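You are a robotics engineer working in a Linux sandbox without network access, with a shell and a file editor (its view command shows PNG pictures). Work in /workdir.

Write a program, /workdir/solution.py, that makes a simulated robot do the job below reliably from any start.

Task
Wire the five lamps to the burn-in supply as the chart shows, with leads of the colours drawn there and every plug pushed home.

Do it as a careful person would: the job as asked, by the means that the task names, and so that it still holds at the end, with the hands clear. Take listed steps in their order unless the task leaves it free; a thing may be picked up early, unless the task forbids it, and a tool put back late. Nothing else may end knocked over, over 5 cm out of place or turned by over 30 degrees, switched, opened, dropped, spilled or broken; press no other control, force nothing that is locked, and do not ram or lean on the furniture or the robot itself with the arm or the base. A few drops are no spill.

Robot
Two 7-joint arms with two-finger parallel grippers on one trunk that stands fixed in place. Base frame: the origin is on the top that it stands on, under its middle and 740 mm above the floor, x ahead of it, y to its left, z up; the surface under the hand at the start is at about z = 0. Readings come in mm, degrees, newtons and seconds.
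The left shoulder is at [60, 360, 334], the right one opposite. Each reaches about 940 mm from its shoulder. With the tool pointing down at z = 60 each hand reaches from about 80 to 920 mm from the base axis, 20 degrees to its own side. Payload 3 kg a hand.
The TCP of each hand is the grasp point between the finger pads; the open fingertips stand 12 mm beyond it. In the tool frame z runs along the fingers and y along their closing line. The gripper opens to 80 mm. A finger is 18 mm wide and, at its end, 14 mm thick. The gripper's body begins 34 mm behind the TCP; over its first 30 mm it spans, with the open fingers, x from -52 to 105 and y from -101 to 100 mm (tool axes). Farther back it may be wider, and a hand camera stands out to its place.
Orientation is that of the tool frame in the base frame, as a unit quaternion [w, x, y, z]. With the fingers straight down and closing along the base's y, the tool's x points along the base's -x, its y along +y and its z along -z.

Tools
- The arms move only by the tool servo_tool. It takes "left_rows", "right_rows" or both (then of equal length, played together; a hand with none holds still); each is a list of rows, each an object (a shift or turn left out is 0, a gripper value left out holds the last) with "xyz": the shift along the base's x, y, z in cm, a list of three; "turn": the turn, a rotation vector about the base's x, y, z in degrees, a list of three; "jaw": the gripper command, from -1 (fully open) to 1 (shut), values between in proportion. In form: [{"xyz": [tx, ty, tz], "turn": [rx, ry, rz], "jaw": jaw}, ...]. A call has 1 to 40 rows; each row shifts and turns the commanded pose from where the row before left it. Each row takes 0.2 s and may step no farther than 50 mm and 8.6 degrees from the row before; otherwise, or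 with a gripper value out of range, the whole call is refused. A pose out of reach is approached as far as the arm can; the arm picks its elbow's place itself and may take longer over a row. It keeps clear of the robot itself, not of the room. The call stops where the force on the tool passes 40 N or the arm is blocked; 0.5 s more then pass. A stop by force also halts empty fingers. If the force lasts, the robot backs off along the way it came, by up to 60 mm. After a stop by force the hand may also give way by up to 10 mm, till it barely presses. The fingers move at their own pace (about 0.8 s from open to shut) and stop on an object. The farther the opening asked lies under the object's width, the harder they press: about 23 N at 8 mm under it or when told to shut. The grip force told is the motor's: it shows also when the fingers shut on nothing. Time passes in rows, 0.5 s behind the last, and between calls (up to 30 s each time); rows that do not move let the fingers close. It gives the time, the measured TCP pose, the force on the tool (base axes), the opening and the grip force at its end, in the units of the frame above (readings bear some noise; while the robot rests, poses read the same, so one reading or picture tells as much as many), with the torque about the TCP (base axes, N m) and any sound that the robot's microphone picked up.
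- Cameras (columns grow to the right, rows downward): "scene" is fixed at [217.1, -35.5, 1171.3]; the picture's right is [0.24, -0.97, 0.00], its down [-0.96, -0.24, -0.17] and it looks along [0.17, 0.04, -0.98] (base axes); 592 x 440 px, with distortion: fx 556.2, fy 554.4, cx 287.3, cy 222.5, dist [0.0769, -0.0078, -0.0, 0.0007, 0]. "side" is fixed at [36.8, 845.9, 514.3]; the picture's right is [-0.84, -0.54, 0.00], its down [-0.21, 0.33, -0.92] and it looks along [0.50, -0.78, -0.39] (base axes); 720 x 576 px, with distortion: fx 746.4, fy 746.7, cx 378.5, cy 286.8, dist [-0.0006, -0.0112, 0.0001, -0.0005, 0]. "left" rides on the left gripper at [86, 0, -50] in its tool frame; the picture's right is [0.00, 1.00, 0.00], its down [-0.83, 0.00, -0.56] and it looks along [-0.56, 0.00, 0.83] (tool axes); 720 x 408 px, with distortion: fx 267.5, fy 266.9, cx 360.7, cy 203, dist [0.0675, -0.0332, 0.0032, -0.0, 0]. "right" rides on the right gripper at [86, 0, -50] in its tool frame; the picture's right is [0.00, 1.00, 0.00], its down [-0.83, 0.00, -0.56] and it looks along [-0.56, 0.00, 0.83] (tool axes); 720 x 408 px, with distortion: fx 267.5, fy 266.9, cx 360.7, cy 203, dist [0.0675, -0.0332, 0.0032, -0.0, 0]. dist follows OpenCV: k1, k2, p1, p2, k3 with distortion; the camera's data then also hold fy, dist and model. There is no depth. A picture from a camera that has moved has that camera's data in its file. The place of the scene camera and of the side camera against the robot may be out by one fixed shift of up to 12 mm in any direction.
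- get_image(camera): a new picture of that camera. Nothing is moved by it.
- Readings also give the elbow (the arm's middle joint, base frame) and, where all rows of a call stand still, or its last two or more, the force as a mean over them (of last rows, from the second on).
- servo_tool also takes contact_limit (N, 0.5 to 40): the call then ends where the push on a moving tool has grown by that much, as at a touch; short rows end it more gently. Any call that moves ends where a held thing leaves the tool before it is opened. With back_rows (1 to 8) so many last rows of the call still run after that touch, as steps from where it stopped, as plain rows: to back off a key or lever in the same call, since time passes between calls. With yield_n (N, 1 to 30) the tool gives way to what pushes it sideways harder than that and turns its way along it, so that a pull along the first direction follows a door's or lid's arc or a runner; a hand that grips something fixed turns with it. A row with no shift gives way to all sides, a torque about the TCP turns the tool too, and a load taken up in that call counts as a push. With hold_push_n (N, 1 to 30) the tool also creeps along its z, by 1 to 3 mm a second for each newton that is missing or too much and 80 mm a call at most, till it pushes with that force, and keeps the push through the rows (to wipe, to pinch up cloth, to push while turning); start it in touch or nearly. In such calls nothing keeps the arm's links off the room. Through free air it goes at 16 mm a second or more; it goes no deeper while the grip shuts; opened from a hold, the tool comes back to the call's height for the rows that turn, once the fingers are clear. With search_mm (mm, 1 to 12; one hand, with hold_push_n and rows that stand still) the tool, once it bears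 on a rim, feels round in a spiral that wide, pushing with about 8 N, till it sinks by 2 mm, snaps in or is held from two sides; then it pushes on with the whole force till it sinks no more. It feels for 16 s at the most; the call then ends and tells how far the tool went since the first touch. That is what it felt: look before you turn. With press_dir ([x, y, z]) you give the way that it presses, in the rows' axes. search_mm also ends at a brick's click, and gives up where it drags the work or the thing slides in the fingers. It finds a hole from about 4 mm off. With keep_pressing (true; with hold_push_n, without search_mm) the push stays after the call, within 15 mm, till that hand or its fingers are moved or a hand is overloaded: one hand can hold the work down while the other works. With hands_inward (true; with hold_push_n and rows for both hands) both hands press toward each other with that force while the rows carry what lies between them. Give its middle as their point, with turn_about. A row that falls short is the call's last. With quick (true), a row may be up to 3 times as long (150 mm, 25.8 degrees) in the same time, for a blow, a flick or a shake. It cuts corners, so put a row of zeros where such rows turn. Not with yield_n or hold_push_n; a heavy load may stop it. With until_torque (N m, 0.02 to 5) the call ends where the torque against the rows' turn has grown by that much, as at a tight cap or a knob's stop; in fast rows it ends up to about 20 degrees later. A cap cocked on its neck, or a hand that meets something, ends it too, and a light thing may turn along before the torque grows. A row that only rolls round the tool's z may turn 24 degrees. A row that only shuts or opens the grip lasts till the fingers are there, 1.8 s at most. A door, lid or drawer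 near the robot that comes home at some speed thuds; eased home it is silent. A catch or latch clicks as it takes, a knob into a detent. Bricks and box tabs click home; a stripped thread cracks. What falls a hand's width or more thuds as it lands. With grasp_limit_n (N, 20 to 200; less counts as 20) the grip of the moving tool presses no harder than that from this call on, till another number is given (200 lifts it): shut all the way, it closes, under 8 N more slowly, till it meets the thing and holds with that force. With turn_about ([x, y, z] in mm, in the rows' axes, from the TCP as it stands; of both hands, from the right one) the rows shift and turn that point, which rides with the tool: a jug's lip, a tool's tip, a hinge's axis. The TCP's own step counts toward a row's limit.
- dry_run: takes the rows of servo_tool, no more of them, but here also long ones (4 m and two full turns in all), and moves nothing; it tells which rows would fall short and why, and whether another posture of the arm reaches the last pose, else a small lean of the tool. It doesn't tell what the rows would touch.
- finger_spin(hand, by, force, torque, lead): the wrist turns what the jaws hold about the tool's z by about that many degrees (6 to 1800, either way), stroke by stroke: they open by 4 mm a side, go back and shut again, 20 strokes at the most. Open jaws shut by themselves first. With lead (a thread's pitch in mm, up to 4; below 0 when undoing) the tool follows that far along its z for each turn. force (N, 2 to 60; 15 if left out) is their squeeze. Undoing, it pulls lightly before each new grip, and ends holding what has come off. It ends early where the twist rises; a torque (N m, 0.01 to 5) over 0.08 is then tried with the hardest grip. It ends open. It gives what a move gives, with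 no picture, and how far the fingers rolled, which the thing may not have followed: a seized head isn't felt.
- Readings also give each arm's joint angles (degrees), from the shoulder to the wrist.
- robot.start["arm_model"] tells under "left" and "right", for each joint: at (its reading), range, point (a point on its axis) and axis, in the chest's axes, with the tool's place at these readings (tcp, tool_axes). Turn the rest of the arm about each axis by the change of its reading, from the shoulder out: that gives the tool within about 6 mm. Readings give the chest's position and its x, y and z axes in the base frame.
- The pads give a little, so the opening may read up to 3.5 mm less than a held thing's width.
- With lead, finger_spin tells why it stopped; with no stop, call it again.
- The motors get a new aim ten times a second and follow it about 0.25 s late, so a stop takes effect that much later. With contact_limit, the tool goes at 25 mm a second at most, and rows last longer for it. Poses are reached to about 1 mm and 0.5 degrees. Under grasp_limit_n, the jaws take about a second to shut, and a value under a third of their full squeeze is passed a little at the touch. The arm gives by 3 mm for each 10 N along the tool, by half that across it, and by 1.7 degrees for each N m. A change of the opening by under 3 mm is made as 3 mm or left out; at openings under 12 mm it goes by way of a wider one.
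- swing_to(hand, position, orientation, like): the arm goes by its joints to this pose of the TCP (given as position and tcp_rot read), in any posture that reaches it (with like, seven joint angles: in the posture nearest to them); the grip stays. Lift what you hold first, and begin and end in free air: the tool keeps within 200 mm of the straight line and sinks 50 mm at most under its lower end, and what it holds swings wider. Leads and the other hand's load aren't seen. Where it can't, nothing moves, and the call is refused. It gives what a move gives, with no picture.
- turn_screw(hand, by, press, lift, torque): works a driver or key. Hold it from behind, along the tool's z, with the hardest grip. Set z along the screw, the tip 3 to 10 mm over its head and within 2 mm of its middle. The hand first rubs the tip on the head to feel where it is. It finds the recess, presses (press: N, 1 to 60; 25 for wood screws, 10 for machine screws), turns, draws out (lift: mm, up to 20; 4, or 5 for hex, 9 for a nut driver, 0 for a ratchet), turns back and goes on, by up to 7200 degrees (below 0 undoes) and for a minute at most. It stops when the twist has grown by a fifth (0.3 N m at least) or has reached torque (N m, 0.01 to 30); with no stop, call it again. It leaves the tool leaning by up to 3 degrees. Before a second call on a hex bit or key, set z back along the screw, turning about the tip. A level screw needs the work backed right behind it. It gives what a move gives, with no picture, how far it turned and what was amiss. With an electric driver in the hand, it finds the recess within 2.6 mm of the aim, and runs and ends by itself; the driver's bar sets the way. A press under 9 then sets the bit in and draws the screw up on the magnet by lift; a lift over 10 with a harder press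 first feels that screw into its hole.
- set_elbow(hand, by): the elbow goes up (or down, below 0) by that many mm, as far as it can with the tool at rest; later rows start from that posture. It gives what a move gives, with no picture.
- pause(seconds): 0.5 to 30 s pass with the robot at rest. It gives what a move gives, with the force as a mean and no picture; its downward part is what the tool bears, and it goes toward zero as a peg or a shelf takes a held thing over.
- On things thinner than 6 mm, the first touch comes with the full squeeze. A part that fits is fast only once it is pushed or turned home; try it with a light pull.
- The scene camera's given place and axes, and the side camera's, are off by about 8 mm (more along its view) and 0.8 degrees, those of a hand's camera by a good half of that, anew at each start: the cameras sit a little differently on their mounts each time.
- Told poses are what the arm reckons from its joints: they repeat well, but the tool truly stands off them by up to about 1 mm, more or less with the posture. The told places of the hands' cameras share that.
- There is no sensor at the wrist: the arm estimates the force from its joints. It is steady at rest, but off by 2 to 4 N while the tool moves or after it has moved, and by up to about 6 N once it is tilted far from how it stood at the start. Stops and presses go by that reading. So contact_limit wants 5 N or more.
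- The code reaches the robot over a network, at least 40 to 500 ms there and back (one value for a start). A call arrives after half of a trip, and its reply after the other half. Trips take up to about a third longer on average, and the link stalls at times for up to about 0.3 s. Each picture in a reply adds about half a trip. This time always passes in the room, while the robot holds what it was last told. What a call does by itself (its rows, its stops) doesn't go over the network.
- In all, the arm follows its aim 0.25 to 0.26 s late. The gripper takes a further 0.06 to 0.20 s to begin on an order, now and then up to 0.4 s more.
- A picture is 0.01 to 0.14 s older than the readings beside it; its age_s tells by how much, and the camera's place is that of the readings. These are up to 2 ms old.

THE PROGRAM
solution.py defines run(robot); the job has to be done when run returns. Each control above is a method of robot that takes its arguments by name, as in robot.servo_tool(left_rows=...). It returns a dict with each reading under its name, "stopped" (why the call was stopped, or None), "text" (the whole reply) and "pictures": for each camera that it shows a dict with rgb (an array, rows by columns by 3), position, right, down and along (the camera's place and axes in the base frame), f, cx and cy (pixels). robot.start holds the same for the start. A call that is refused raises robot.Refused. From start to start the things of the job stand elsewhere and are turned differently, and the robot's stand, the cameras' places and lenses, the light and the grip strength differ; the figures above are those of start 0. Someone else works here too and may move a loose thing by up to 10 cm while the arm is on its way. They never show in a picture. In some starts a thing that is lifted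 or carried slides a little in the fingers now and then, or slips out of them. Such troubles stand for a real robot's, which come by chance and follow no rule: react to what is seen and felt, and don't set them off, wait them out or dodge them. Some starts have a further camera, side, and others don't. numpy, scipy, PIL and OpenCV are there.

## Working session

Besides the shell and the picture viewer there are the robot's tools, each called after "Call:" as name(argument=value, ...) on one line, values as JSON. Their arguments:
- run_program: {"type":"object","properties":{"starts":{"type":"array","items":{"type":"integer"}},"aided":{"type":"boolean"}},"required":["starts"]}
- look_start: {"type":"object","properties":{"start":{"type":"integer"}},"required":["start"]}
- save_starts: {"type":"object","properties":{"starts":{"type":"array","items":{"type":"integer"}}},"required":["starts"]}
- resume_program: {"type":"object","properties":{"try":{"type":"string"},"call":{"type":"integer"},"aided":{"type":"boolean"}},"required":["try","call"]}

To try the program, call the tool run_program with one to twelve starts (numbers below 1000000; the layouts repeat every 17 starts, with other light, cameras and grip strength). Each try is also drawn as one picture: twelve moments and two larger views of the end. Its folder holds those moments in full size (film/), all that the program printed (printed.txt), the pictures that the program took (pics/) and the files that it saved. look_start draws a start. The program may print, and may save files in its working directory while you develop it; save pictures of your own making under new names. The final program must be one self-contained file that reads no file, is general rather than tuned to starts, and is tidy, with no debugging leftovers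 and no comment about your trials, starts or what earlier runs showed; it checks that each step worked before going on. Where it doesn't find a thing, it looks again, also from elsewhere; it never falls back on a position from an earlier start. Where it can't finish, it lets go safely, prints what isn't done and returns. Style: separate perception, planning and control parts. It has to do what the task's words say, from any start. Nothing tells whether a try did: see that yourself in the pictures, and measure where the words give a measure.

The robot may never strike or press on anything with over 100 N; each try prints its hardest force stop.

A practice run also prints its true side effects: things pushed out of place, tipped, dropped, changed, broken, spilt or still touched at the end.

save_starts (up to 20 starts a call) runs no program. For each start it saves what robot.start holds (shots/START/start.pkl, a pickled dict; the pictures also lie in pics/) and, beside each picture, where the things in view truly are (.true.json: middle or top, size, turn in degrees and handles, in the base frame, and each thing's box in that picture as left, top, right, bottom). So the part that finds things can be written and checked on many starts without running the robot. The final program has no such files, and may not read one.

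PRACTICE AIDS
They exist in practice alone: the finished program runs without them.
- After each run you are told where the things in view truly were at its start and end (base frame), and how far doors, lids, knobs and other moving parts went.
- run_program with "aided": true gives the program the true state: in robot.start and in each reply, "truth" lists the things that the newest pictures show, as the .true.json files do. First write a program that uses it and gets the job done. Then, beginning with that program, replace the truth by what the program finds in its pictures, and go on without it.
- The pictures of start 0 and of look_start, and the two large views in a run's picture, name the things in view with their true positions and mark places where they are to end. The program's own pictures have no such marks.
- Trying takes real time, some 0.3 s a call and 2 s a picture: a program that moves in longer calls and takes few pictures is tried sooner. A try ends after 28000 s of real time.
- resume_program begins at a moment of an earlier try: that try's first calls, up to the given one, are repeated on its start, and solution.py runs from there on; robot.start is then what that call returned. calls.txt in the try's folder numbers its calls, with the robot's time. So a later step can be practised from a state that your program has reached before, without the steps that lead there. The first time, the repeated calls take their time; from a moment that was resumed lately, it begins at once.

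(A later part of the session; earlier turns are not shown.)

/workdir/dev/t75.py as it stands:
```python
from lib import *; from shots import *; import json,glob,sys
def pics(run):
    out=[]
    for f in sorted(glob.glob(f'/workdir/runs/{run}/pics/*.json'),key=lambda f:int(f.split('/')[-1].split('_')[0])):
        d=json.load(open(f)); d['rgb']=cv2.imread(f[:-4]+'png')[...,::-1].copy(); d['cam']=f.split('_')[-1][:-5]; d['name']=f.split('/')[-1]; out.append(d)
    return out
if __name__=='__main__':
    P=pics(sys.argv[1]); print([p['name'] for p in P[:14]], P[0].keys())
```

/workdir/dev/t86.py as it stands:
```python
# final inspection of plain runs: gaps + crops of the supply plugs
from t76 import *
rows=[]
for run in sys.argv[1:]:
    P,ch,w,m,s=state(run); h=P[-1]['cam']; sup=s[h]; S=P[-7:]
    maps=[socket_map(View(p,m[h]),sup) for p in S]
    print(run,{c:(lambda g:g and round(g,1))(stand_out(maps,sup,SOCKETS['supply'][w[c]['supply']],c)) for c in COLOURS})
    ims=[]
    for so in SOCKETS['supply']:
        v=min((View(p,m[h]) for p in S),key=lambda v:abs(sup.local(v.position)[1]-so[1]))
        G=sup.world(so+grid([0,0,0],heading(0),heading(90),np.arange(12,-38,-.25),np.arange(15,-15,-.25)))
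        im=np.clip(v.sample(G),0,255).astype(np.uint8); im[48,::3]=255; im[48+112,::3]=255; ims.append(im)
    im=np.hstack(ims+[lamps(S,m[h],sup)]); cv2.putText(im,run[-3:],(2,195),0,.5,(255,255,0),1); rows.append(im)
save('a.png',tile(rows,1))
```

Call:
run_program(starts=[398,418,419,403,404])

```text
start 398: the program ran to its end; ended at 1335 s after 411 calls; force stops 0; side effects: none; picture: runs/079_start398/film.png
truly, at the start (base frame, mm): red lead middle [410.0, 177.0, 3.0]; red plug middle [514.0, 222.0, 7.0], turned -64.0 degrees; red plug middle [533.0, 183.0, 7.0], turned -64.0 degrees; blue lead middle [268.0, 258.0, 3.0]; blue plug middle [382.0, 296.0, 7.0], turned -82.0 degrees; blue plug middle [388.0, 252.0, 7.0], turned -82.0 degrees; green lead middle [349.0, -257.0, 3.0]; green plug middle [469.0, -269.0, 7.0], turned -106.0 degrees; green plug middle [457.0, -311.0, 7.0], turned -106.0 degrees; black lead middle [285.0, 352.0, 3.0]; black plug middle [402.0, 380.0, 7.0], turned -87.0 degrees; black plug middle [404.0, 337.0, 7.0], turned -87.0 degrees; orange lead middle [427.0, -369.0, 3.0]; orange plug middle [537.0, -319.0, 7.0], turned -76.0 degrees; orange plug middle [547.0, -362.0, 7.0], turned -76.0 degrees; wiring chart middle [712.0, 343.0, 133.0], turned -90.0 degrees
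truly, at the end (base frame, mm): red lead middle [307.0, 28.0, 34.0]; red plug middle [366.0, 80.0, 40.0], turned -90.0 degrees; red plug middle [446.0, 15.0, 98.0], turned -90.0 degrees; blue lead middle [329.0, 81.0, 40.0]; blue plug middle [446.0, 80.0, 98.0], turned 90.0 degrees; blue plug middle [366.0, 15.0, 40.0], turned -90.0 degrees; green lead middle [332.0, -82.0, 50.0]; green plug middle [446.0, -180.0, 98.0], turned -90.0 degrees; green plug middle [366.0, -50.0, 40.0], turned 90.0 degrees; black lead middle [310.0, -55.0, 36.0]; black plug middle [366.0, -115.0, 40.0], turned -90.0 degrees; black plug middle [446.0, -50.0, 98.0], turned 90.0 degrees; orange lead middle [348.0, -196.0, 37.0]; orange plug middle [446.0, -115.0, 98.0], turned 90.0 degrees; orange plug middle [366.0, -180.0, 40.0], turned -90.0 degrees

start 418: the program ran to its end; ended at 1461 s after 433 calls; force stops 0; side effects: none; picture: runs/079_start418/film.png
truly, at the start (base frame, mm): red lead middle [407.0, 241.0, 3.0]; red plug middle [520.0, 290.0, 7.0], turned -87.0 degrees; red plug middle [522.0, 246.0, 7.0], turned -87.0 degrees; blue lead middle [280.0, 275.0, 4.0]; blue plug middle [387.0, 329.0, 7.0], turned -70.0 degrees; blue plug middle [400.0, 288.0, 7.0], turned -74.0 degrees; green lead middle [463.0, -309.0, 3.0]; green plug middle [582.0, -328.0, 7.0], turned -110.0 degrees; green plug middle [567.0, -370.0, 7.0], turned -110.0 degrees; black lead middle [340.0, 352.0, 3.0]; black plug middle [433.0, 428.0, 7.0], turned -61.0 degrees; black plug middle [455.0, 390.0, 7.0], turned -61.0 degrees; orange lead middle [374.0, -275.0, 4.0]; orange plug middle [491.0, -314.0, 7.0], turned -128.0 degrees; orange plug middle [464.0, -348.0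, 7.0], turned -128.0 degrees; wiring chart middle [692.0, 317.0, 133.0], turned -96.0 degrees
truly, at the end (base frame, mm): red lead middle [348.0, 95.0, 38.0]; red plug middle [446.0, 15.0, 98.0], turned 90.0 degrees; red plug middle [366.0, 80.0, 40.0], turned -90.0 degrees; blue lead middle [324.0, 86.0, 29.0]; blue plug middle [366.0, 15.0, 40.0], turned -90.0 degrees; blue plug middle [446.0, 80.0, 98.0], turned 90.0 degrees; green lead middle [338.0, -80.0, 55.0]; green plug middle [446.0, -180.0, 98.0], turned 90.0 degrees; green plug middle [366.0, -50.0, 40.0], turned -90.0 degrees; black lead middle [318.0, -37.0, 56.0]; black plug middle [366.0, -115.0, 40.0], turned -90.0 degrees; black plug middle [446.0, -50.0, 98.0], turned 89.0 degrees; orange lead middle [333.0, -180.0, 43.0]; orange plug middle [446.0, -115.0, 98.0], turned -90.0 degrees; orange plug middle [366.0, -180.0, 40.0], turned 90.0 degrees

start 419: the program ran to its end; ended at 1358 s after 392 calls; force stops 1, the hardest at 40 N; side effects: bi green is still touched; picture: runs/079_start419/film.png
truly, at the start (base frame, mm): red lead middle [257.0, 167.0, 4.0]; red plug middle [360.0, 226.0, 7.0], turned -74.0 degrees; red plug middle [373.0, 184.0, 7.0], turned -74.0 degrees; blue lead middle [168.0, 155.0, 3.0]; blue plug middle [279.0, 199.0, 7.0], turned -79.0 degrees; blue plug middle [288.0, 156.0, 7.0], turned -79.0 degrees; green lead middle [314.0, -265.0, 4.0]; green plug middle [421.0, -290.0, 7.0], turned -123.0 degrees; green plug middle [420.0, -336.0, 7.0], turned -119.0 degrees; black lead middle [355.0, 253.0, 3.0]; black plug middle [448.0, 278.0, 7.0], turned -53.0 degrees; black plug middle [475.0, 243.0, 7.0], turned -53.0 degrees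; orange lead middle [372.0, -308.0, 3.0]; orange plug middle [483.0, -355.0, 7.0], turned -124.0 degrees; orange plug middle [458.0, -391.0, 7.0], turned -123.0 degrees; wiring chart middle [636.0, 306.0, 133.0], turned -86.0 degrees
truly, at the end (base frame, mm): red lead middle [264.0, 24.0, 53.0]; red plug middle [316.0, 80.0, 40.0], turned 90.0 degrees; blue lead middle [262.0, 71.0, 67.0]; blue plug middle [396.0, 80.0, 98.0], turned -90.0 degrees; blue plug middle [316.0, 15.0, 40.0], turned -91.0 degrees; green lead middle [135.0, 274.0, 19.0]; green plug middle [248.0, 308.0, 7.0], turned 94.0 degrees; green plug middle [235.0, 324.0, 8.0], turned 102.0 degrees; black lead middle [299.0, -34.0, 53.0]; black plug middle [316.0, -115.0, 40.0], turned -90.0 degrees; orange lead middle [290.0, -194.0, 40.0]; orange plug middle [316.0, -180.0, 40.0], turned -90.0 degrees; orange plug middle [396.0, -115.0, 98.0], turned 90.0 degrees
Not done: no way was found to take the remaining leads. Leads not known to be wired: green

start 403: the program ran to its end; ended at 1487 s after 409 calls; force stops 0; side effects: none; picture: runs/079_start403/film.png
truly, at the start (base frame, mm): red lead middle [253.0, 232.0, 3.0]; red plug middle [365.0, 189.0, 7.0], turned -122.0 degrees; red plug middle [342.0, 151.0, 7.0], turned -122.0 degrees; blue lead middle [357.0, 241.0, 3.0]; blue plug middle [469.0, 232.0, 7.0], turned -91.0 degrees; blue plug middle [468.0, 188.0, 7.0], turned -91.0 degrees; green lead middle [482.0, -445.0, 3.0]; green plug middle [574.0, -367.0, 7.0], turned -60.0 degrees; green plug middle [595.0, -405.0, 7.0], turned -60.0 degrees; black lead middle [363.0, 465.0, 3.0]; black plug middle [470.0, 411.0, 7.0], turned -127.0 degrees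; black plug middle [444.0, 376.0, 7.0], turned -127.0 degrees; orange lead middle [296.0, -419.0, 3.0]; orange plug middle [414.0, -391.0, 7.0], turned -87.0 degrees; orange plug middle [416.0, -435.0, 7.0], turned -87.0 degrees; wiring chart middle [679.0, 313.0, 133.0], turned -91.0 degrees
truly, at the end (base frame, mm): red lead middle [320.0, 5.0, 37.0]; red plug middle [446.0, 15.0, 98.0], turned 90.0 degrees; red plug middle [366.0, 80.0, 40.0], turned 90.0 degrees; blue lead middle [316.0, 88.0, 41.0]; blue plug middle [366.0, 15.0, 40.0], turned -91.0 degrees; blue plug middle [446.0, 80.0, 98.0], turned 90.0 degrees; green lead middle [308.0, -146.0, 37.0]; green plug middle [366.0, -50.0, 40.0], turned -90.0 degrees; green plug middle [446.0, -180.0, 98.0], turned -90.0 degrees; black lead middle [324.0, -43.0, 37.0]; black plug middle [366.0, -115.0, 40.0], turned -90.0 degrees; black plug middle [446.0, -50.0, 98.0], turned 90.0 degrees; orange lead middle [342.0, -195.0, 37.0]; orange plug middle [366.0, -180.0, 40.0], turned -90.0 degrees; orange plug middle [446.0, -115.0, 98.0], turned 90.0 degrees

start 404: the program ran to its end; ended at 1543 s after 439 calls; force stops 1, the hardest at 40 N; side effects: none; picture: runs/079_start404/film.png
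truly, at the start (base frame, mm): red lead middle [357.0, 307.0, 4.0]; red plug middle [470.0, 280.0, 7.0], turned -114.0 degrees; red plug middle [462.0, 240.0, 7.0], turned -114.0 degrees; blue lead middle [394.0, 365.0, 4.0]; blue plug middle [514.0, 383.0, 7.0], turned -92.0 degrees; blue plug middle [509.0, 340.0, 7.0], turned -94.0 degrees; green lead middle [443.0, -277.0, 3.0]; green plug middle [542.0, -209.0, 7.0], turned -66.0 degrees; green plug middle [559.0, -249.0, 7.0], turned -66.0 degrees; black lead middle [262.0, 425.0, 3.0]; black plug middle [370.0, 479.0, 7.0], turned -74.0 degrees; black plug middle [382.0, 436.0, 7.0], turned -74.0 degrees; orange lead middle [440.0, -384.0, 3.0]; orange plug middle [543.0, -322.0, 7.0], turned -70.0 degrees; orange plug middle [559.0, -364.0, 7.0], turned -70.0 degrees; wiring chart middle [671.0, 449.0, 133.0], turned -96.0 degrees
truly, at the end (base frame, mm): red lead middle [339.0, 140.0, 40.0]; blue lead middle [320.0, 138.0, 71.0]; blue plug middle [446.0, 130.0, 98.0], turned -89.0 degrees; blue plug middle [366.0, 65.0, 40.0], turned -90.0 degrees; green lead middle [309.0, -90.0, 40.0]; green plug middle [446.0, -130.0, 98.0], turned 90.0 degrees; green plug middle [366.0, 0.0, 40.0], turned 90.0 degrees; black lead middle [326.0, 6.0, 36.0]; black plug middle [366.0, -65.0, 40.0], turned -90.0 degrees; black plug middle [446.0, 0.0, 98.0], turned -155.0 degrees; orange lead middle [337.0, -142.0, 39.0]; orange plug middle [366.0, -130.0, 40.0], turned -90.0 degrees; orange plug middle [446.0, -65.0, 98.0], turned 90.0 degrees
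```

```bash
cd /workdir; cat runs/079_start419/printed.txt; ls runs/079_start419 runs/079_start419/film; ls runs/079_start419/pics | wc -l; head -30 runs/079_start419/calls.txt; ls src; wc -l src/*
```

```text
Not done: no way was found to take the remaining leads. Leads not known to be wired: green
runs/079_start419:
calls.txt
film
film.png
pics
printed.txt
solution.py

runs/079_start419/film:
00_0s.png
01_29s.png
02_60s.png
03_142s.png
04_191s.png
05_268s.png
06_401s.png
07_535s.png
08_680s.png
09_854s.png
10_1153s.png
11_1358s.png
164
1 1.0 s servo_tool
2 4.1 s swing_to
3 6.5 s servo_tool
4 6.7 s get_image
5 10.9 s servo_tool
6 11.0 s get_image
7 14.3 s servo_tool
8 16.1 s servo_tool
9 16.3 s get_image
10 18.2 s servo_tool
11 18.3 s get_image
12 20.2 s servo_tool
13 20.4 s get_image
14 21.9 s servo_tool
15 22.0 s get_image
16 24.5 s servo_tool
17 29.0 s swing_to
18 36.7 s servo_tool
19 38.3 s servo_tool
20 38.5 s get_image
21 40.4 s servo_tool
22 40.5 s get_image
23 42.4 s servo_tool
24 42.6 s get_image
25 44.1 s servo_tool
26 44.2 s get_image
27 47.9 s servo_tool
28 48.0 s get_image
29 51.9 s servo_tool
30 52.0 s get_image
00_head.py
10_view.py
11_supply.py
12_chart.py
13_leads.py
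14_scene.py
20_plan.py
30_arms.py
40_job.py
  199 src/00_head.py
   59 src/10_view.py
   73 src/11_supply.py
   55 src/12_chart.py
  135 src/13_leads.py
   89 src/14_scene.py
  521 src/20_plan.py
  166 src/30_arms.py
  462 src/40_job.py
 1759 total
```

View /workdir/runs/079_start419/film.png

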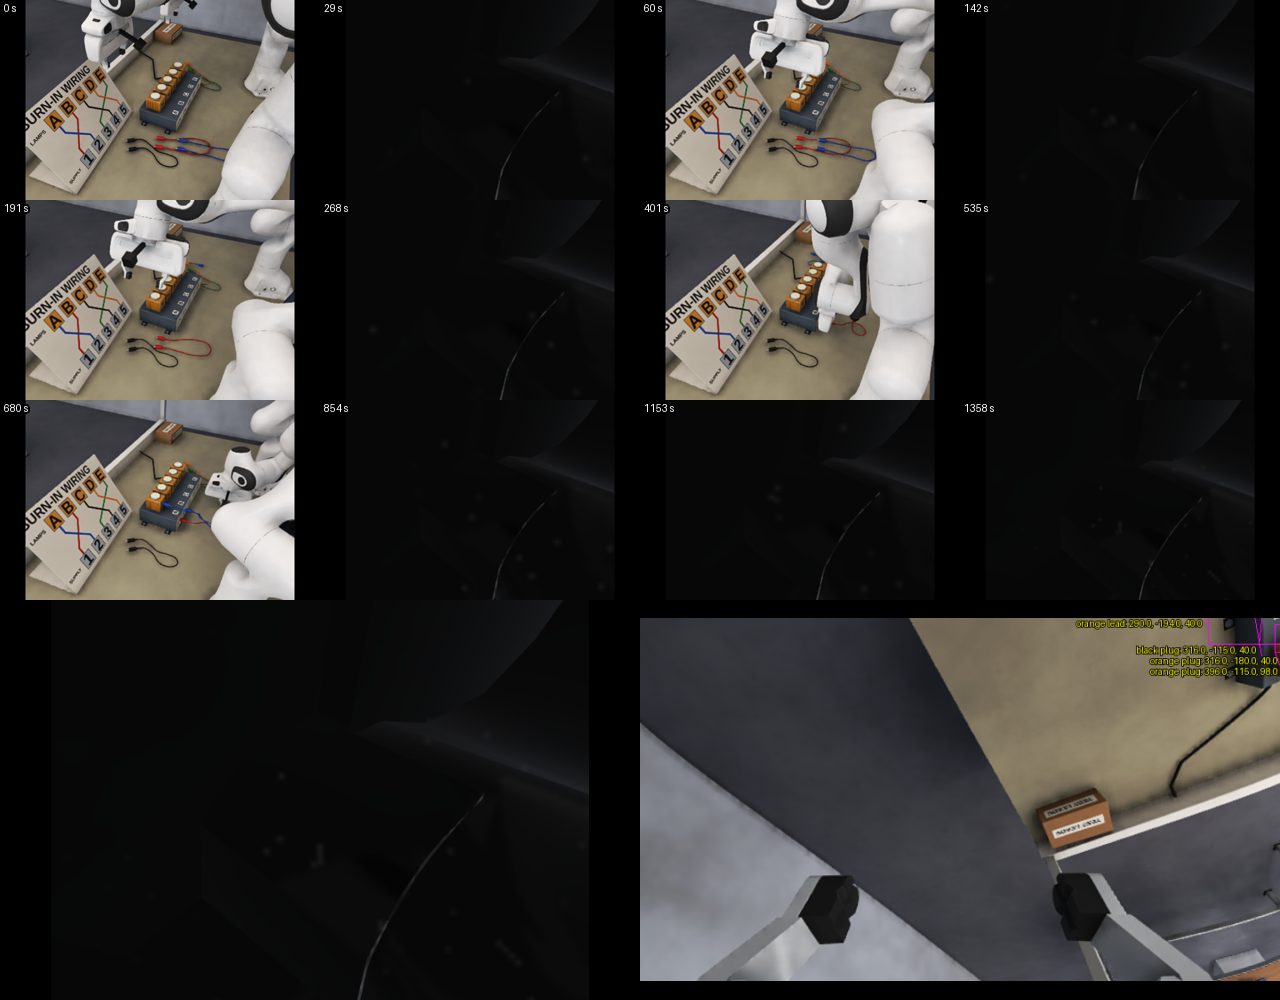

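View /workdir/runs/079_start404/film.png

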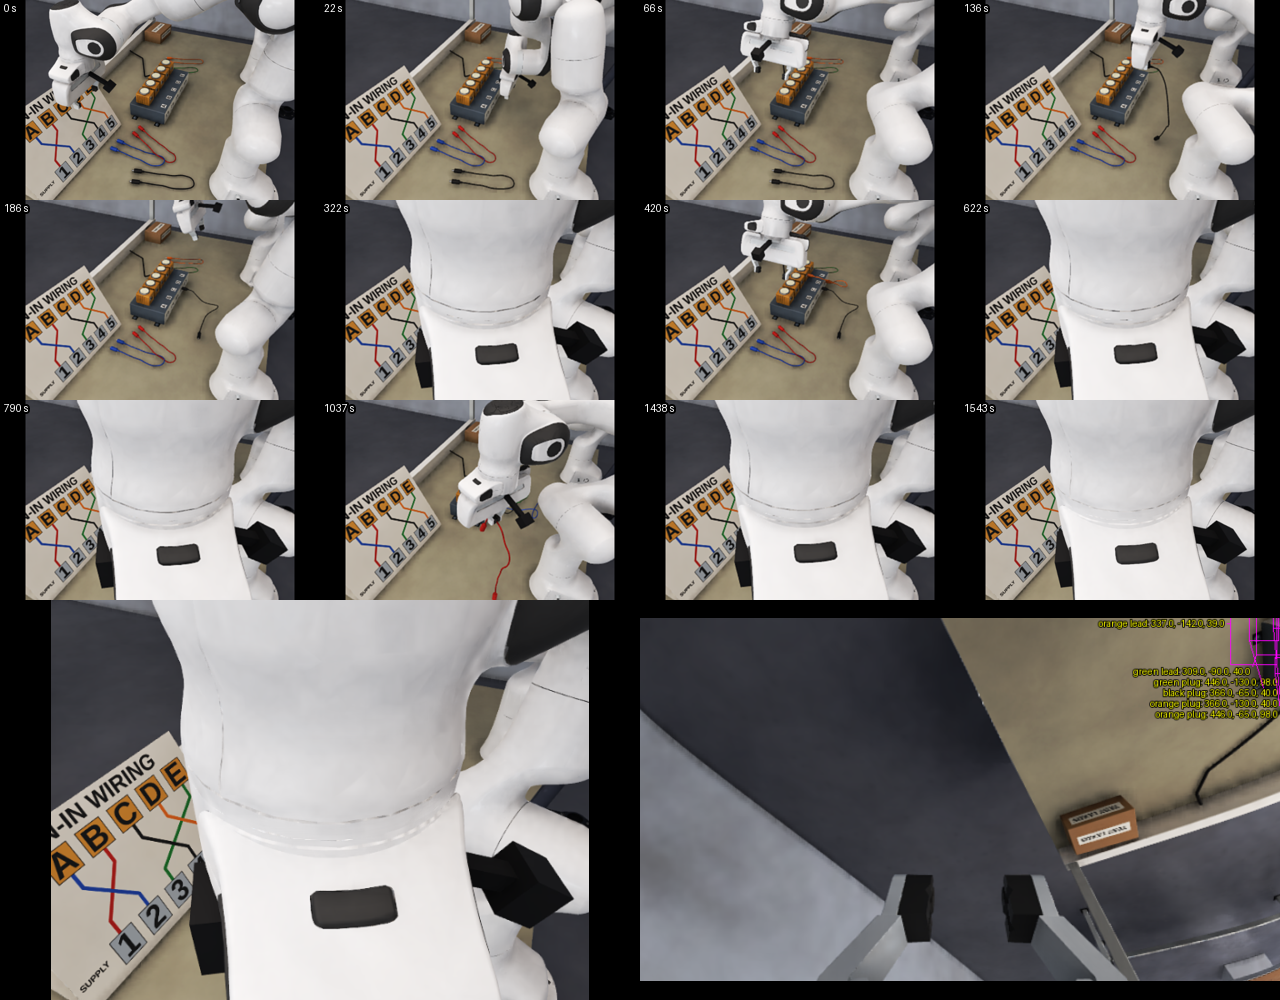

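```bash
cd /workdir/dev; timeout 200 python t86.py 079_start404 079_start419 079_start398 079_start418 079_start403 2>&1 | tail; cat t76.py; cat t78.py
```

```text
079_start404 {'red': -0.7, 'orange': -0.7, 'green': -0.3, 'blue': -0.1, 'black': -0.7}
079_start419 {'red': None, 'orange': None, 'green': None, 'blue': None, 'black': None}
079_start398 {'red': -0.3, 'orange': -0.2, 'green': -0.2, 'blue': -0.2, 'black': -0.1}
079_start418 {'red': -0.4, 'orange': -0.5, 'green': -0.4, 'blue': -0.3, 'black': -0.8}
079_start403 {'red': -0.5, 'orange': 0.0, 'green': -0.2, 'blue': -0.1, 'black': -0.0}
from t75 import *
def state(run):
    P=[p for p in pics(run) if not p['name'].startswith('000')]
    v=View(P[0]); ch=find_chart(v); w=read_chart(v,ch); sup=find_supply(View(P[1])); m={};s={}
    m['left'],s['left']=calibrate(P[2:6],sup); m['right'],s['right']=calibrate(P[6:10],sup)
    return P,ch,w,m,s
def lamps(S,mount,sup):
    ims=[]
    for i in range(5):
        so=SOCKETS['lamp'][i]
        v=min((View(p,mount) for p in S),key=lambda v:abs(sup.local(v.position)[1]-so[1]))
        G=sup.world(so+grid([0,0,0],heading(0),heading(90),np.arange(12,-38,-.25),np.arange(15,-15,-.25)))
        im=np.clip(v.sample(G),0,255).astype(np.uint8); im[48,::3]=255; im[48+112,::3]=255; ims.append(im)
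    return np.hstack(ims)
if __name__=='__main__':
    rows=[]
    for run in sys.argv[1:]:
        P,ch,w,m,s=state(run); h=P[-1]['cam']; im=lamps(P[-7:],m[h],s[h]); cv2.putText(im,run[-3:],(2,195),0,.5,(255,255,0),1); rows.append(im)
    save('a.png',tile(rows,2))
# front surveys + close looks of a plain run
from t76 import *
run=sys.argv[1]
P,ch,w,m,s=state(run); sup=s['left']
calls=[l.split() for l in open(f'/workdir/runs/{run}/calls.txt')]; G_=[c for c in calls if c[3]=='get_image']
print(len(P),len(G_))
groups=[]
for p,c in zip(P[10:],G_[10:]):
    pos=np.array(p['position']); p['call']=int(c[0]); p['t']=c[1]
    loc=sup.local(pos)
    if pos[2]>380:
        if abs(loc[1])<20 and loc[0]<-100: groups.append([[p],[]])
        elif groups: groups[-1][0].append(p)
    elif groups: groups[-1][1].append(p)
print(len(groups),[(k,g[0][0]['call'],len(g[1])) for k,g in enumerate(groups)])
st=2.2; xs=np.arange(600,70,-st); ys=np.arange(360,-600,-st); G=grid([0,0,5],heading(0),heading(90),xs,ys); px=lambda p:(int((360-p[1])/st),int((600-p[0])/st)); ims=[]
for k,(shots,close) in [(k,groups[k]) for k in map(int,sys.argv[2].split(","))]:
    im=np.zeros(G.shape,np.float32); best=np.full(G.shape[:2],1e9)
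    for p in shots[:3] if len(shots)<5 else [shots[0],shots[1],shots[4]]:
        v=View(p); d=np.linalg.norm((G-v.position)[...,:2]*[.5,1],axis=-1); d[~(v.shows(G)&(v.project(G)[...,1]<v.finger_row))]=1e9
        c=v.sample(G); c*=np.array([170,160,135])/np.median(c[d<1e8],axis=0); im[d<best]=c[d<best]; best=np.minimum(best,d)
    im=np.clip(im,0,255).astype(np.uint8)
    for p in close[:3]:
        told=np.array([p['right'],p['down'],p['along']]).T; tcp=np.array(p['position'])+told@np.array([0,43.4,89.7]); cv2.circle(im,px(tcp),8,(255,255,0),1)
    cv2.putText(im,f"{k} #{shots[0]['call']} n{len(shots)} {close[0]['cam'] if close else ''}",(4,14),0,.5,(0,255,255),1); ims.append(im)
save('a.png',tile(ims,4))
```

```bash
cd /workdir; cat src/40_job.py
```

```text
class GiveUp(Exception):
    """The job cannot go on."""


class Job:
    """Runs the work: look, take a plug, push it home, check, and so on till all ten are in."""

    def __init__(self, robot):
        self.arms = Arms(robot)
        self.plan = None
        self.last_hand = "left"
        self.jammed = None          # the lead whose plug has just failed to go home in the supply
        self.doubts = {}            # the ends that were not seen to be home at the last look, with their gaps
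        self.redone = []            # the ends that were pulled out again because pressing did not bring them home
        self.pressed = Counter()    # how often each end was pressed again since it went in

    def view_from(self, hand, pose):
        self.arms.travel(hand, pose, opening=80)
        return self.arms.look(hand)

    def study(self):
        """Find and read the chart, find the supply, and fit both cameras to it."""
        chart, wiring = self.study_chart()
        supply, supplies = self.find_supply(), {}
        for hand in HANDS:
            self.arms.mounts[hand], supplies[hand] = self.calibrate(hand, supply)
            self.last_hand = hand
        self.plan = Planner(supplies, chart, wiring)

    def study_chart(self):
        for pose in (pose_at(400, 340, 380, 0, -22), pose_at(330, 250, 400, 0, -15), pose_at(450, 450, 380, 0, -22),
                     pose_at(380, 0, 400, 0, -22), pose_at(330, -200, 400, -20, -22)):
            view = self.view_from("left", pose)
            chart = find_chart(view)
            wiring = chart and read_chart(view, chart)
            if wiring:
                return chart, wiring
        raise GiveUp("the chart could not be read")

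    def find_supply(self):
        for pose in (pose_at(430, 0, 380, 0, 15), pose_at(430, -150, 400, 0, 10), pose_at(520, 150, 420, 0, 10)):
            supply = find_supply(self.view_from("left", pose))
            if supply:
                return supply
        raise GiveUp("the supply was not found")

    def calibrate(self, hand, supply):
        """Picture the sockets from several sides. Gives the camera's mount and the supply's frame for this hand."""
        pictures, side = [], SIDE[hand]
        self.arms.travel(hand, Pose(supply.world([-50, -40 * side, TRAVEL_HEIGHT]), supply.yaw), opening=80)
        for views in (((-50, 0, 175, 0, -15), (-40, 70, 150, -35, -10), (-55, 0, 90, 0, 0), (-50, -60, 150, 10, -10)),
                      ((-70, -30, 120, 0, -10), (-30, -90, 170, 20, -5), (-40, 20, 140, -20, 0))):
            for x, y, z, yaw, pitch in views:
                pose = Pose(supply.world([x, y * side, z]), supply.yaw + yaw * side, pitch)
                while reach_margin(hand, pose) < 15:
                    pose = pose.shifted(-10 * side * supply.axes[:, 1])
                self.arms.move(hand, pose)
                pictures.append(self.arms.look(hand).picture)
            result = calibrate(pictures, supply)
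            if result:
                return result
        raise GiveUp("the supply's sockets were not found")

    def survey(self, wide=False):
        """Map the table in front of the supply and on both sides of it."""
        maps = []
        for hand in (self.last_hand, other(self.last_hand)):
            maps += [TableMap(self.view_from(hand, pose), low, high, 1.5, self.plan.solids())
                     for pose, low, high in self.plan.lookouts(hand, not maps, wide)]
            self.arms.park(hand)
        return Scene(maps, self.plan.supply)

    def close_look(self, hold, exact):
        """The hold as it shows from the hand's present place, or None."""
        hand, place = hold.hand, self.arms.aim[hold.hand].xyz
        table = TableMap(self.arms.look(hand), place - 120, place + 120, 0.8, self.plan.solids(),
                         PLUG_RADIUS if hold.plug else CABLE_RADIUS)
        scene = Scene([table], self.plan.supply)
        if not hold.plug:
            return self.plan.pinch(scene, hold.colour, hand, hold.place, hold.yaw, hold.pose.pitch)
        plug = min(scene.plugs_of(hold.colour), key=lambda plug: np.linalg.norm(plug.xyz - hold.place), default=None)
        return plug and self.plan.grasp(scene, plug, hand, exact)

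    def aim_at(self, hold, exact):
        """Hover over a hold and look at it again from close by. Gives the hold as it is seen now, or None.

        A lead that has eluded the hand more than once is pulled out of its tangle by a poor hold too.
        """
        arms, hand = self.arms, hold.hand
        bold = not exact and self.plan.elusive(hold.colour)
        worst = max(hold.cost, FAIR_GRASP) + 1 if exact else WORST_GRASP
        if not arms.travel(hand, hold.pose.at_height(LOOK_HEIGHT), opening=80):
            return None
        for _ in range(3):
            hover, seen = arms.aim[hand], self.close_look(hold, exact)
            if not seen or abs(seen.pose.yaw - hover.yaw) > 60:
                return hold if bold else None
            if seen.cost > worst and not bold:
                return None
            hold = seen._replace(ahead=hold.ahead)
            if np.linalg.norm((hold.pose.xyz - hover.xyz)[:2]) < 30 and abs(hold.pose.yaw - hover.yaw) < 15:
                return hold
            if not arms.move(hand, hold.pose.at_height(LOOK_HEIGHT)):
                return None
        return None

    def touch_down(self, hand, pose):
        """Go down to a pose gently, and stay just short of what the fingers meet on the way."""
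        self.arms.move(hand, pose.shifted(6.5 * UP), contact_limit=8)
        if not self.arms.move(hand, pose, contact_limit=6, stride=0.5):
            self.arms.move(hand, self.arms.aim[hand].shifted(1.2 * UP))

    def shut_on(self, hold):
        """Lower the fingers round a hold and shut them; for a cable, which may arch, also higher up.

        Tells whether they hold what they should.
        """
        arms, hand = self.arms, hold.hand
        if arms.move(hand, hold.pose.shifted(65 * UP), hold.pose.shifted(18 * UP), opening=hold.opening, stride=25):
            self.touch_down(hand, hold.pose if hold.plug else hold.pose.shifted(-3.5 * UP))
            arms.shut(hand)
        for _ in range(3):
            if not hold.plug and arms.opening(hand) < CABLE_WIDTHS[0]:
                arms.move(hand, opening=hold.opening, rest=3)
                arms.move(hand, arms.aim[hand].shifted(16 * UP))
                arms.shut(hand)
        return self.holds(hold) and arms.opening(hand) < (PLUG_WIDTHS if hold.plug else CABLE_WIDTHS)[1]

    def holds(self, hold):
        """Whether the plug or the cable is still between the fingers."""
        return self.arms.opening(hold.hand) > (PLUG_WIDTHS if hold.plug else CABLE_WIDTHS)[0]

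    def let_go(self, hand, opening=GRASP_OPENING):
        """Leave what a hand holds on the table."""
        self.arms.move(hand, opening=opening, rest=4)
        self.arms.move(hand, self.arms.aim[hand].shifted(60 * UP), stride=20)
        self.arms.shed(hand)

    def back_off(self, hand):
        """Leave a plug in its socket."""
        self.arms.move(hand, opening=GRASP_OPENING, rest=4)
        clear = self.arms.aim[hand].shifted(-15 * heading(self.arms.aim[hand].yaw))
        self.arms.move(hand, clear, clear.shifted(60 * UP), stride=20)

    def take(self, hold, exact):
        """Take a loose plug or a cable. Gives the hold as taken, or None."""
        self.last_hand = hold.hand
        seen = self.aim_at(hold, exact)
        if seen and self.shut_on(seen):
            return seen
        if seen:
            self.let_go(hold.hand)
        self.plan.failures.append(hold)
        return None

    def take_seated(self, hold):
        """Take hold of a plug in its socket. Tells whether that worked."""
        self.last_hand = hold.hand
        return self.arms.travel(hold.hand, hold.pose.shifted(65 * UP), opening=hold.opening) and self.shut_on(hold)

    def carry(self, hold, poses):
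        """Carry a hold through the poses, gently in case the lead is caught. Tells whether it got there.

        At the end of a high stretch the elbow is raised, or it would stay in the arm's way on the way down.
        """
        self.plan.on_top = hold.colour
        top = max((count for count, pose in enumerate(poses, 1) if pose.xyz[2] > TRAVEL_HEIGHT), default=len(poses))
        if top < len(poses):
            if not self.carry(hold, poses[:top]):
                return False
            self.arms.raise_elbow(hold.hand)
            poses = poses[top:]
        return self.holds(hold) and self.arms.move(hold.hand, *poses, contact_limit=SNAG_FORCE) and self.holds(hold)

    def lay(self, hold, way):
        """Carry a hold along a way that ends on the table, and leave it there. Tells whether it got there.

        A cable, or a plug that has slid down to its tail, is let go while it still hangs: pressed down,
        it springs up and hooks onto a finger.
        """
        if not way:
            return False
        if not self.holds(hold):
            hold = hold._replace(plug=None)
        end = way[-1].shifted((18 if hold.plug else max(CABLE_DROP, 0.7 * abs(hold.ahead))) * UP)
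        if not self.carry(hold, [*(pose for pose in way[:-1] if pose.xyz[2] > end.xyz[2]), end]):
            return False
        if hold.plug:
            self.touch_down(hold.hand, way[-1])
        self.let_go(hold.hand, opening=GRASP_OPENING if hold.plug else 80)
        return True

    def release(self, hand):
        """Lower whatever a hand still holds till it rests on something, and let go."""
        opening = self.arms.opening(hand)
        if CABLE_WIDTHS[0] < opening < GRASP_OPENING - 8:
            height = GRASP_HEIGHT + (CABLE_DROP if opening < CABLE_WIDTHS[1] else 5)
            self.arms.move(hand, self.arms.aim[hand].at_height(height), contact_limit=8)
        self.let_go(hand)

    def put_back(self, hold, way):
        """Bring a lead that is caught back along its way, and press home the plug that it has tugged at."""
        tugged = "force" in (self.arms.state["stopped"] or "")
        self.plan.failures.append(hold)
        if not self.lay(hold, retraced([hold.pose, *way], self.arms.position(hold.hand))):
            self.release(hold.hand)
        if tugged and (hold.colour, "supply") in self.plan.plugged:
            self.reseat((hold.colour, "supply"))

    def way_down(self, scene, hold):
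        """The best way along which the arm can lay down what it holds; empty if there is none."""
        layings = self.plan.layings(hold, self.arms.aim[hold.hand], self.plan.landings(scene, hold.colour))
        for _, landing, way in islice(layings, 24):
            if self.arms.can(hold.hand, *way):
                self.plan.used_spots.append((hold.colour, landing.xyz))
                return way
        return []

    def set_aside(self, scene, hold):
        """Lay a plug that is held before its socket on the table. Where it is caught, try to put it in instead."""
        start, way = self.arms.aim[hold.hand], self.way_down(scene, hold)
        if not self.lay(hold, way):
            self.plan.failures.append(hold)
            back = retraced([start, *way], self.arms.position(hold.hand))
            if not (self.carry(hold, back) and self.plug_in(hold)):
                self.release(hold.hand)

    def move_lead(self, scene, hold):
        """Lay a lead out afresh, so that a plug of it can be grasped."""
        taken = self.take(hold, exact=False)
        if taken:
            way = self.way_down(scene, taken)
            if not self.lay(taken, way):
                self.put_back(taken, way)

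    def rock(self, hand, seat, snaps):
        """Press a plug that jams in its socket's mouth, and tilt it up and down about that till it snaps in."""
        arms, axis = self.arms, heading(seat.yaw)
        mouth = seat.xyz + (PLUG_FRONT + GRASP_BEHIND) * axis - (GRASP_HEIGHT - PLUG_RADIUS) * UP
        for pitch in (0, -7, -14, -21, 0, 7):
            if arms.heard["snap"] == snaps:
                start = arms.aim[hand]
                swing = start._replace(pitch=pitch).axes @ start.axes.T
                tilted = Pose(mouth + swing @ (start.xyz - mouth), start.yaw, pitch)
                arms.press(hand, axis, PUSH_FORCE, tilted, spin=1.5, rest=4)

    def press_flush(self, hand, axis):
        """Press a gripped plug home. The hand gives way to the sides, so that a tilted plug comes to sit flush."""
        for _ in range(2):
            self.arms.press(hand, axis, PUSH_FORCE, rest=15, yield_n=YIELD_FORCE)

    def regrip(self, hand, seat):
        """Take a plug that has snapped in anew, and press it fully home: it may sit askew in the fingers.

        The way back is gone twice: the first time takes up what the arm has given under the push.
        """
        axis = heading(seat.yaw)
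        self.arms.move(hand, opening=GRASP_OPENING - 6, rest=2)
        for _ in range(2):
            self.arms.move(hand, seat.shifted(-5 * axis), stride=5)
        self.arms.shut(hand)
        if self.arms.opening(hand) > PLUG_WIDTHS[0]:
            self.press_flush(hand, axis)

    def push_home(self, hold):
        """Feel the held plug into its socket. Tells whether it snapped in."""
        arms, hand = self.arms, hold.hand
        seat = self.plan.seat(hand, hold.colour)
        axis, snaps = heading(seat.yaw), arms.heard["snap"]

        def short():
            return (seat.xyz - arms.position(hand)) @ axis

        for up in (0, 5, -4):
            if not self.carry(hold, [seat.shifted(up * UP - STAND_OFF * axis)]):
                return False
            arms.move(hand, seat.shifted(up * UP - (PIN + 4) * axis), stride=2, contact_limit=6)
            arms.press(hand, axis, PUSH_FORCE - 2, rest=3, search_mm=5)
            if arms.state["stopped"] or short() < 7.5:
                self.rock(hand, seat, snaps)
            if arms.heard["snap"] > snaps:
                self.regrip(hand, seat)
                return True
            slid = short() < 4
            arms.move(hand, arms.aim[hand].shifted((short() - STAND_OFF) * axis), stride=10)
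            if slid:
                break
        return False

    def plug_in(self, hold):
        """Push the held plug home and leave it there. Tells whether that worked."""
        end = (hold.colour, self.plan.next_row(hold.colour))
        if not self.push_home(hold):
            self.jammed = hold.colour if end[1] == "supply" else None
            return False
        self.jammed = None
        self.plan.plugged[end] = hold.hand
        self.pressed[end] = 0
        self.back_off(hold.hand)
        return True

    def way_by(self, hold, spot):
        """The way to a held plug's socket that lays the other plug on a spot: the high one if the arm can go there."""
        self.plan.used_spots.append((hold.colour, spot))
        way = self.plan.carry_way(hold, spot, high=True)
        return way if self.arms.can(hold.hand, *way) else self.plan.carry_way(hold, spot)

    def connect(self, scene, hold, spot):
        """Take a plug, bring it to its socket and push it home."""
        taken = self.take(hold, exact=True)
        if not taken:
            return
        way = self.plan.carry_way(taken, None) if spot is None else self.way_by(taken, spot)
        if not self.carry(taken, way):
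            self.put_back(taken, way)
        elif self.plug_in(taken):
            self.plan.stuck = []
        else:
            self.set_aside(scene, taken)

    def park_anew(self, scene, hold):
        """Lift a lead by the plug that is held before its socket, and lay its other plug elsewhere.

        Tells whether the hand is then back before the socket.
        """
        for _, spot in self.plan.parking(scene, hold):
            if self.arms.can(hold.hand, *self.plan.carry_way(hold, spot)):
                way = self.way_by(hold, spot)
                return self.carry(hold, way) or self.carry(
                    hold, retraced([hold.pose, *way], self.arms.position(hold.hand)))
        return False

    def unplug(self, scene, end):
        """Pull a plug out. A lead that is stuck is laid out afresh and plugged in again; any other is set aside."""
        hold, pops = self.plan.seated_hold(*end, [self.plan.plugged[end]]), self.arms.heard["pop"]
        if self.take_seated(hold):
            hold = hold._replace(pose=hold.pose.shifted(-STAND_OFF * heading(hold.yaw)))
            self.arms.move(hold.hand, hold.pose, stride=5)
            self.arms.heard["pop"] = pops
            del self.plan.plugged[end]
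            afresh = hold.colour in self.plan.stuck and end[1] == "supply" and self.park_anew(scene, hold)
            if afresh and self.plug_in(hold):
                self.plan.stuck = []
            else:
                self.set_aside(scene, hold._replace(pose=hold.pose.at_height(GRASP_HEIGHT)))
        else:
            self.plan.failures.append(hold)
            self.leave_socket(hold, end)

    def clear_socket(self, scene):
        """Take down a finished lead that hangs before the socket where a plug jammed. Tells whether there was one."""
        jammed, self.jammed = self.jammed, None
        lead = jammed and self.plan.overhang(scene, jammed)
        if lead:
            self.plan.overhangs.append((lead, jammed))
            self.unplug(scene, (lead, "lamp"))
        return bool(lead)

    def leave_socket(self, hold, end):
        """Take the hand away from a socket, noting whether its fingers had found it empty."""
        down = self.arms.position(hold.hand)[2] < hold.pose.xyz[2] + 3
        if down and self.arms.opening(hold.hand) < PLUG_WIDTHS[0]:
            del self.plan.plugged[end]
        self.back_off(hold.hand)

    def reseat(self, end):
        """Feel whether a plug is still in its socket, and press it home."""
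        hold = self.plan.seated_hold(*end)
        if self.take_seated(hold):
            self.press_flush(hold.hand, heading(hold.yaw))
        self.leave_socket(hold, end)

    def doubtful(self):
        """The supply's plugs that are not seen to be home, each with its gap, or with 0 where that doesn't show.

        They are looked at from many sides, past the cables.
        """
        plan, maps = self.plan, []
        hand = plan.inspector()
        supply, (first, *rest) = plan.supplies[hand], plan.inspection(hand)
        self.arms.travel(hand, first, opening=80)
        for pose in (first, *rest):
            self.arms.move(hand, pose)
            maps.append(socket_map(self.arms.look(hand), supply))
        self.last_hand = hand
        gaps = {end: stand_out(maps, supply, plan.socket(*end), end[0]) for end in plan.plugged if end[1] == "supply"}
        usual = np.median([0.0, *(gap for gap in gaps.values() if gap is not None)])
        return {end: 0.0 if gap is None else gap - usual
                for end, gap in gaps.items() if gap is None or gap > usual + HOME_GAP}

    def inspect(self):
        """Check the plugs, as a tug can ease them out without a sound. Tells whether all ten are home.

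        The supply's plugs lie among the cables, so only doubtful ones are pressed again, twice at the most.
        One that still stands far out has a cable pinched behind it, and is pulled out to be put in anew.
        """
        self.arms.heard["pop"] = 0
        self.doubts = self.doubtful()
        for end, gap in self.doubts.items():
            if gap > PINCH_GAP and self.pressed[end] and end not in self.redone:
                self.redone.append(end)
                self.unplug(self.survey(), end)
                self.jammed = None if end in self.plan.plugged else end[0]
                return False
        loose = [end for end, gap in self.doubts.items() if self.pressed[end] < (2 if gap else 1)]
        self.pressed.update(loose)
        for end in loose + [end for end in self.plan.plugged if end[1] == "lamp"]:
            self.reseat(end)
        return not (loose or self.plan.undone() or self.arms.heard["pop"])

    def attempt(self, scene, leads, worst):
        """Do the most promising task on these leads that the arm can. Tells whether there was one."""
        for _, hold, way, connects, spot in islice(self.plan.tasks(scene, leads, worst), 60):
            if self.arms.can(hold.hand, *self.arms.way_to(hold.hand, hold.pose), *way):
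                if connects:
                    self.connect(scene, hold, spot)
                else:
                    self.move_lead(scene, hold)
                return True
        return False

    def step(self):
        """Look at the table and do something for the leads that are due; else free them; else try any lead anew."""
        plan = self.plan
        for wide, worst in ((False, FAIR_GRASP), (True, WORST_GRASP)):
            scene = self.survey(wide)
            if self.clear_socket(scene) or self.attempt(scene, plan.wanted(any_lead=wide), worst):
                return
        end, plan.stuck = plan.to_unplug(scene), plan.wanted()
        if end:
            self.unplug(scene, end)
            return
        plan.stuck, plan.failures = [], plan.failures[-1:]
        if not self.attempt(scene, plan.undone(), WORST_GRASP):
            raise GiveUp("no way was found to take the remaining leads")

    def work(self):
        self.study()
        for _ in range(MOST_STEPS):
            if self.plan.undone() and not self.arms.heard["pop"]:
                self.step()
            elif self.inspect():
                return
        raise GiveUp("too many attempts failed")

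    def withdraw(self):
        """Put down what is still held and take both hands clear."""
        for hand in (self.last_hand, other(self.last_hand)):
            if self.arms.opening(hand) < GRASP_OPENING - 8:
                self.release(hand)
            self.arms.park(hand)


def run(robot):
    job = Job(robot)
    try:
        job.work()
        if job.doubts:
            print("Pressed, but not seen to be home in the supply:", *(colour for colour, _ in job.doubts))
    except (GiveUp, robot.Refused) as trouble:
        print(f"Not done: {trouble}. Leads not known to be wired:", *(job.plan.undone() if job.plan else COLOURS))
    job.withdraw()
```

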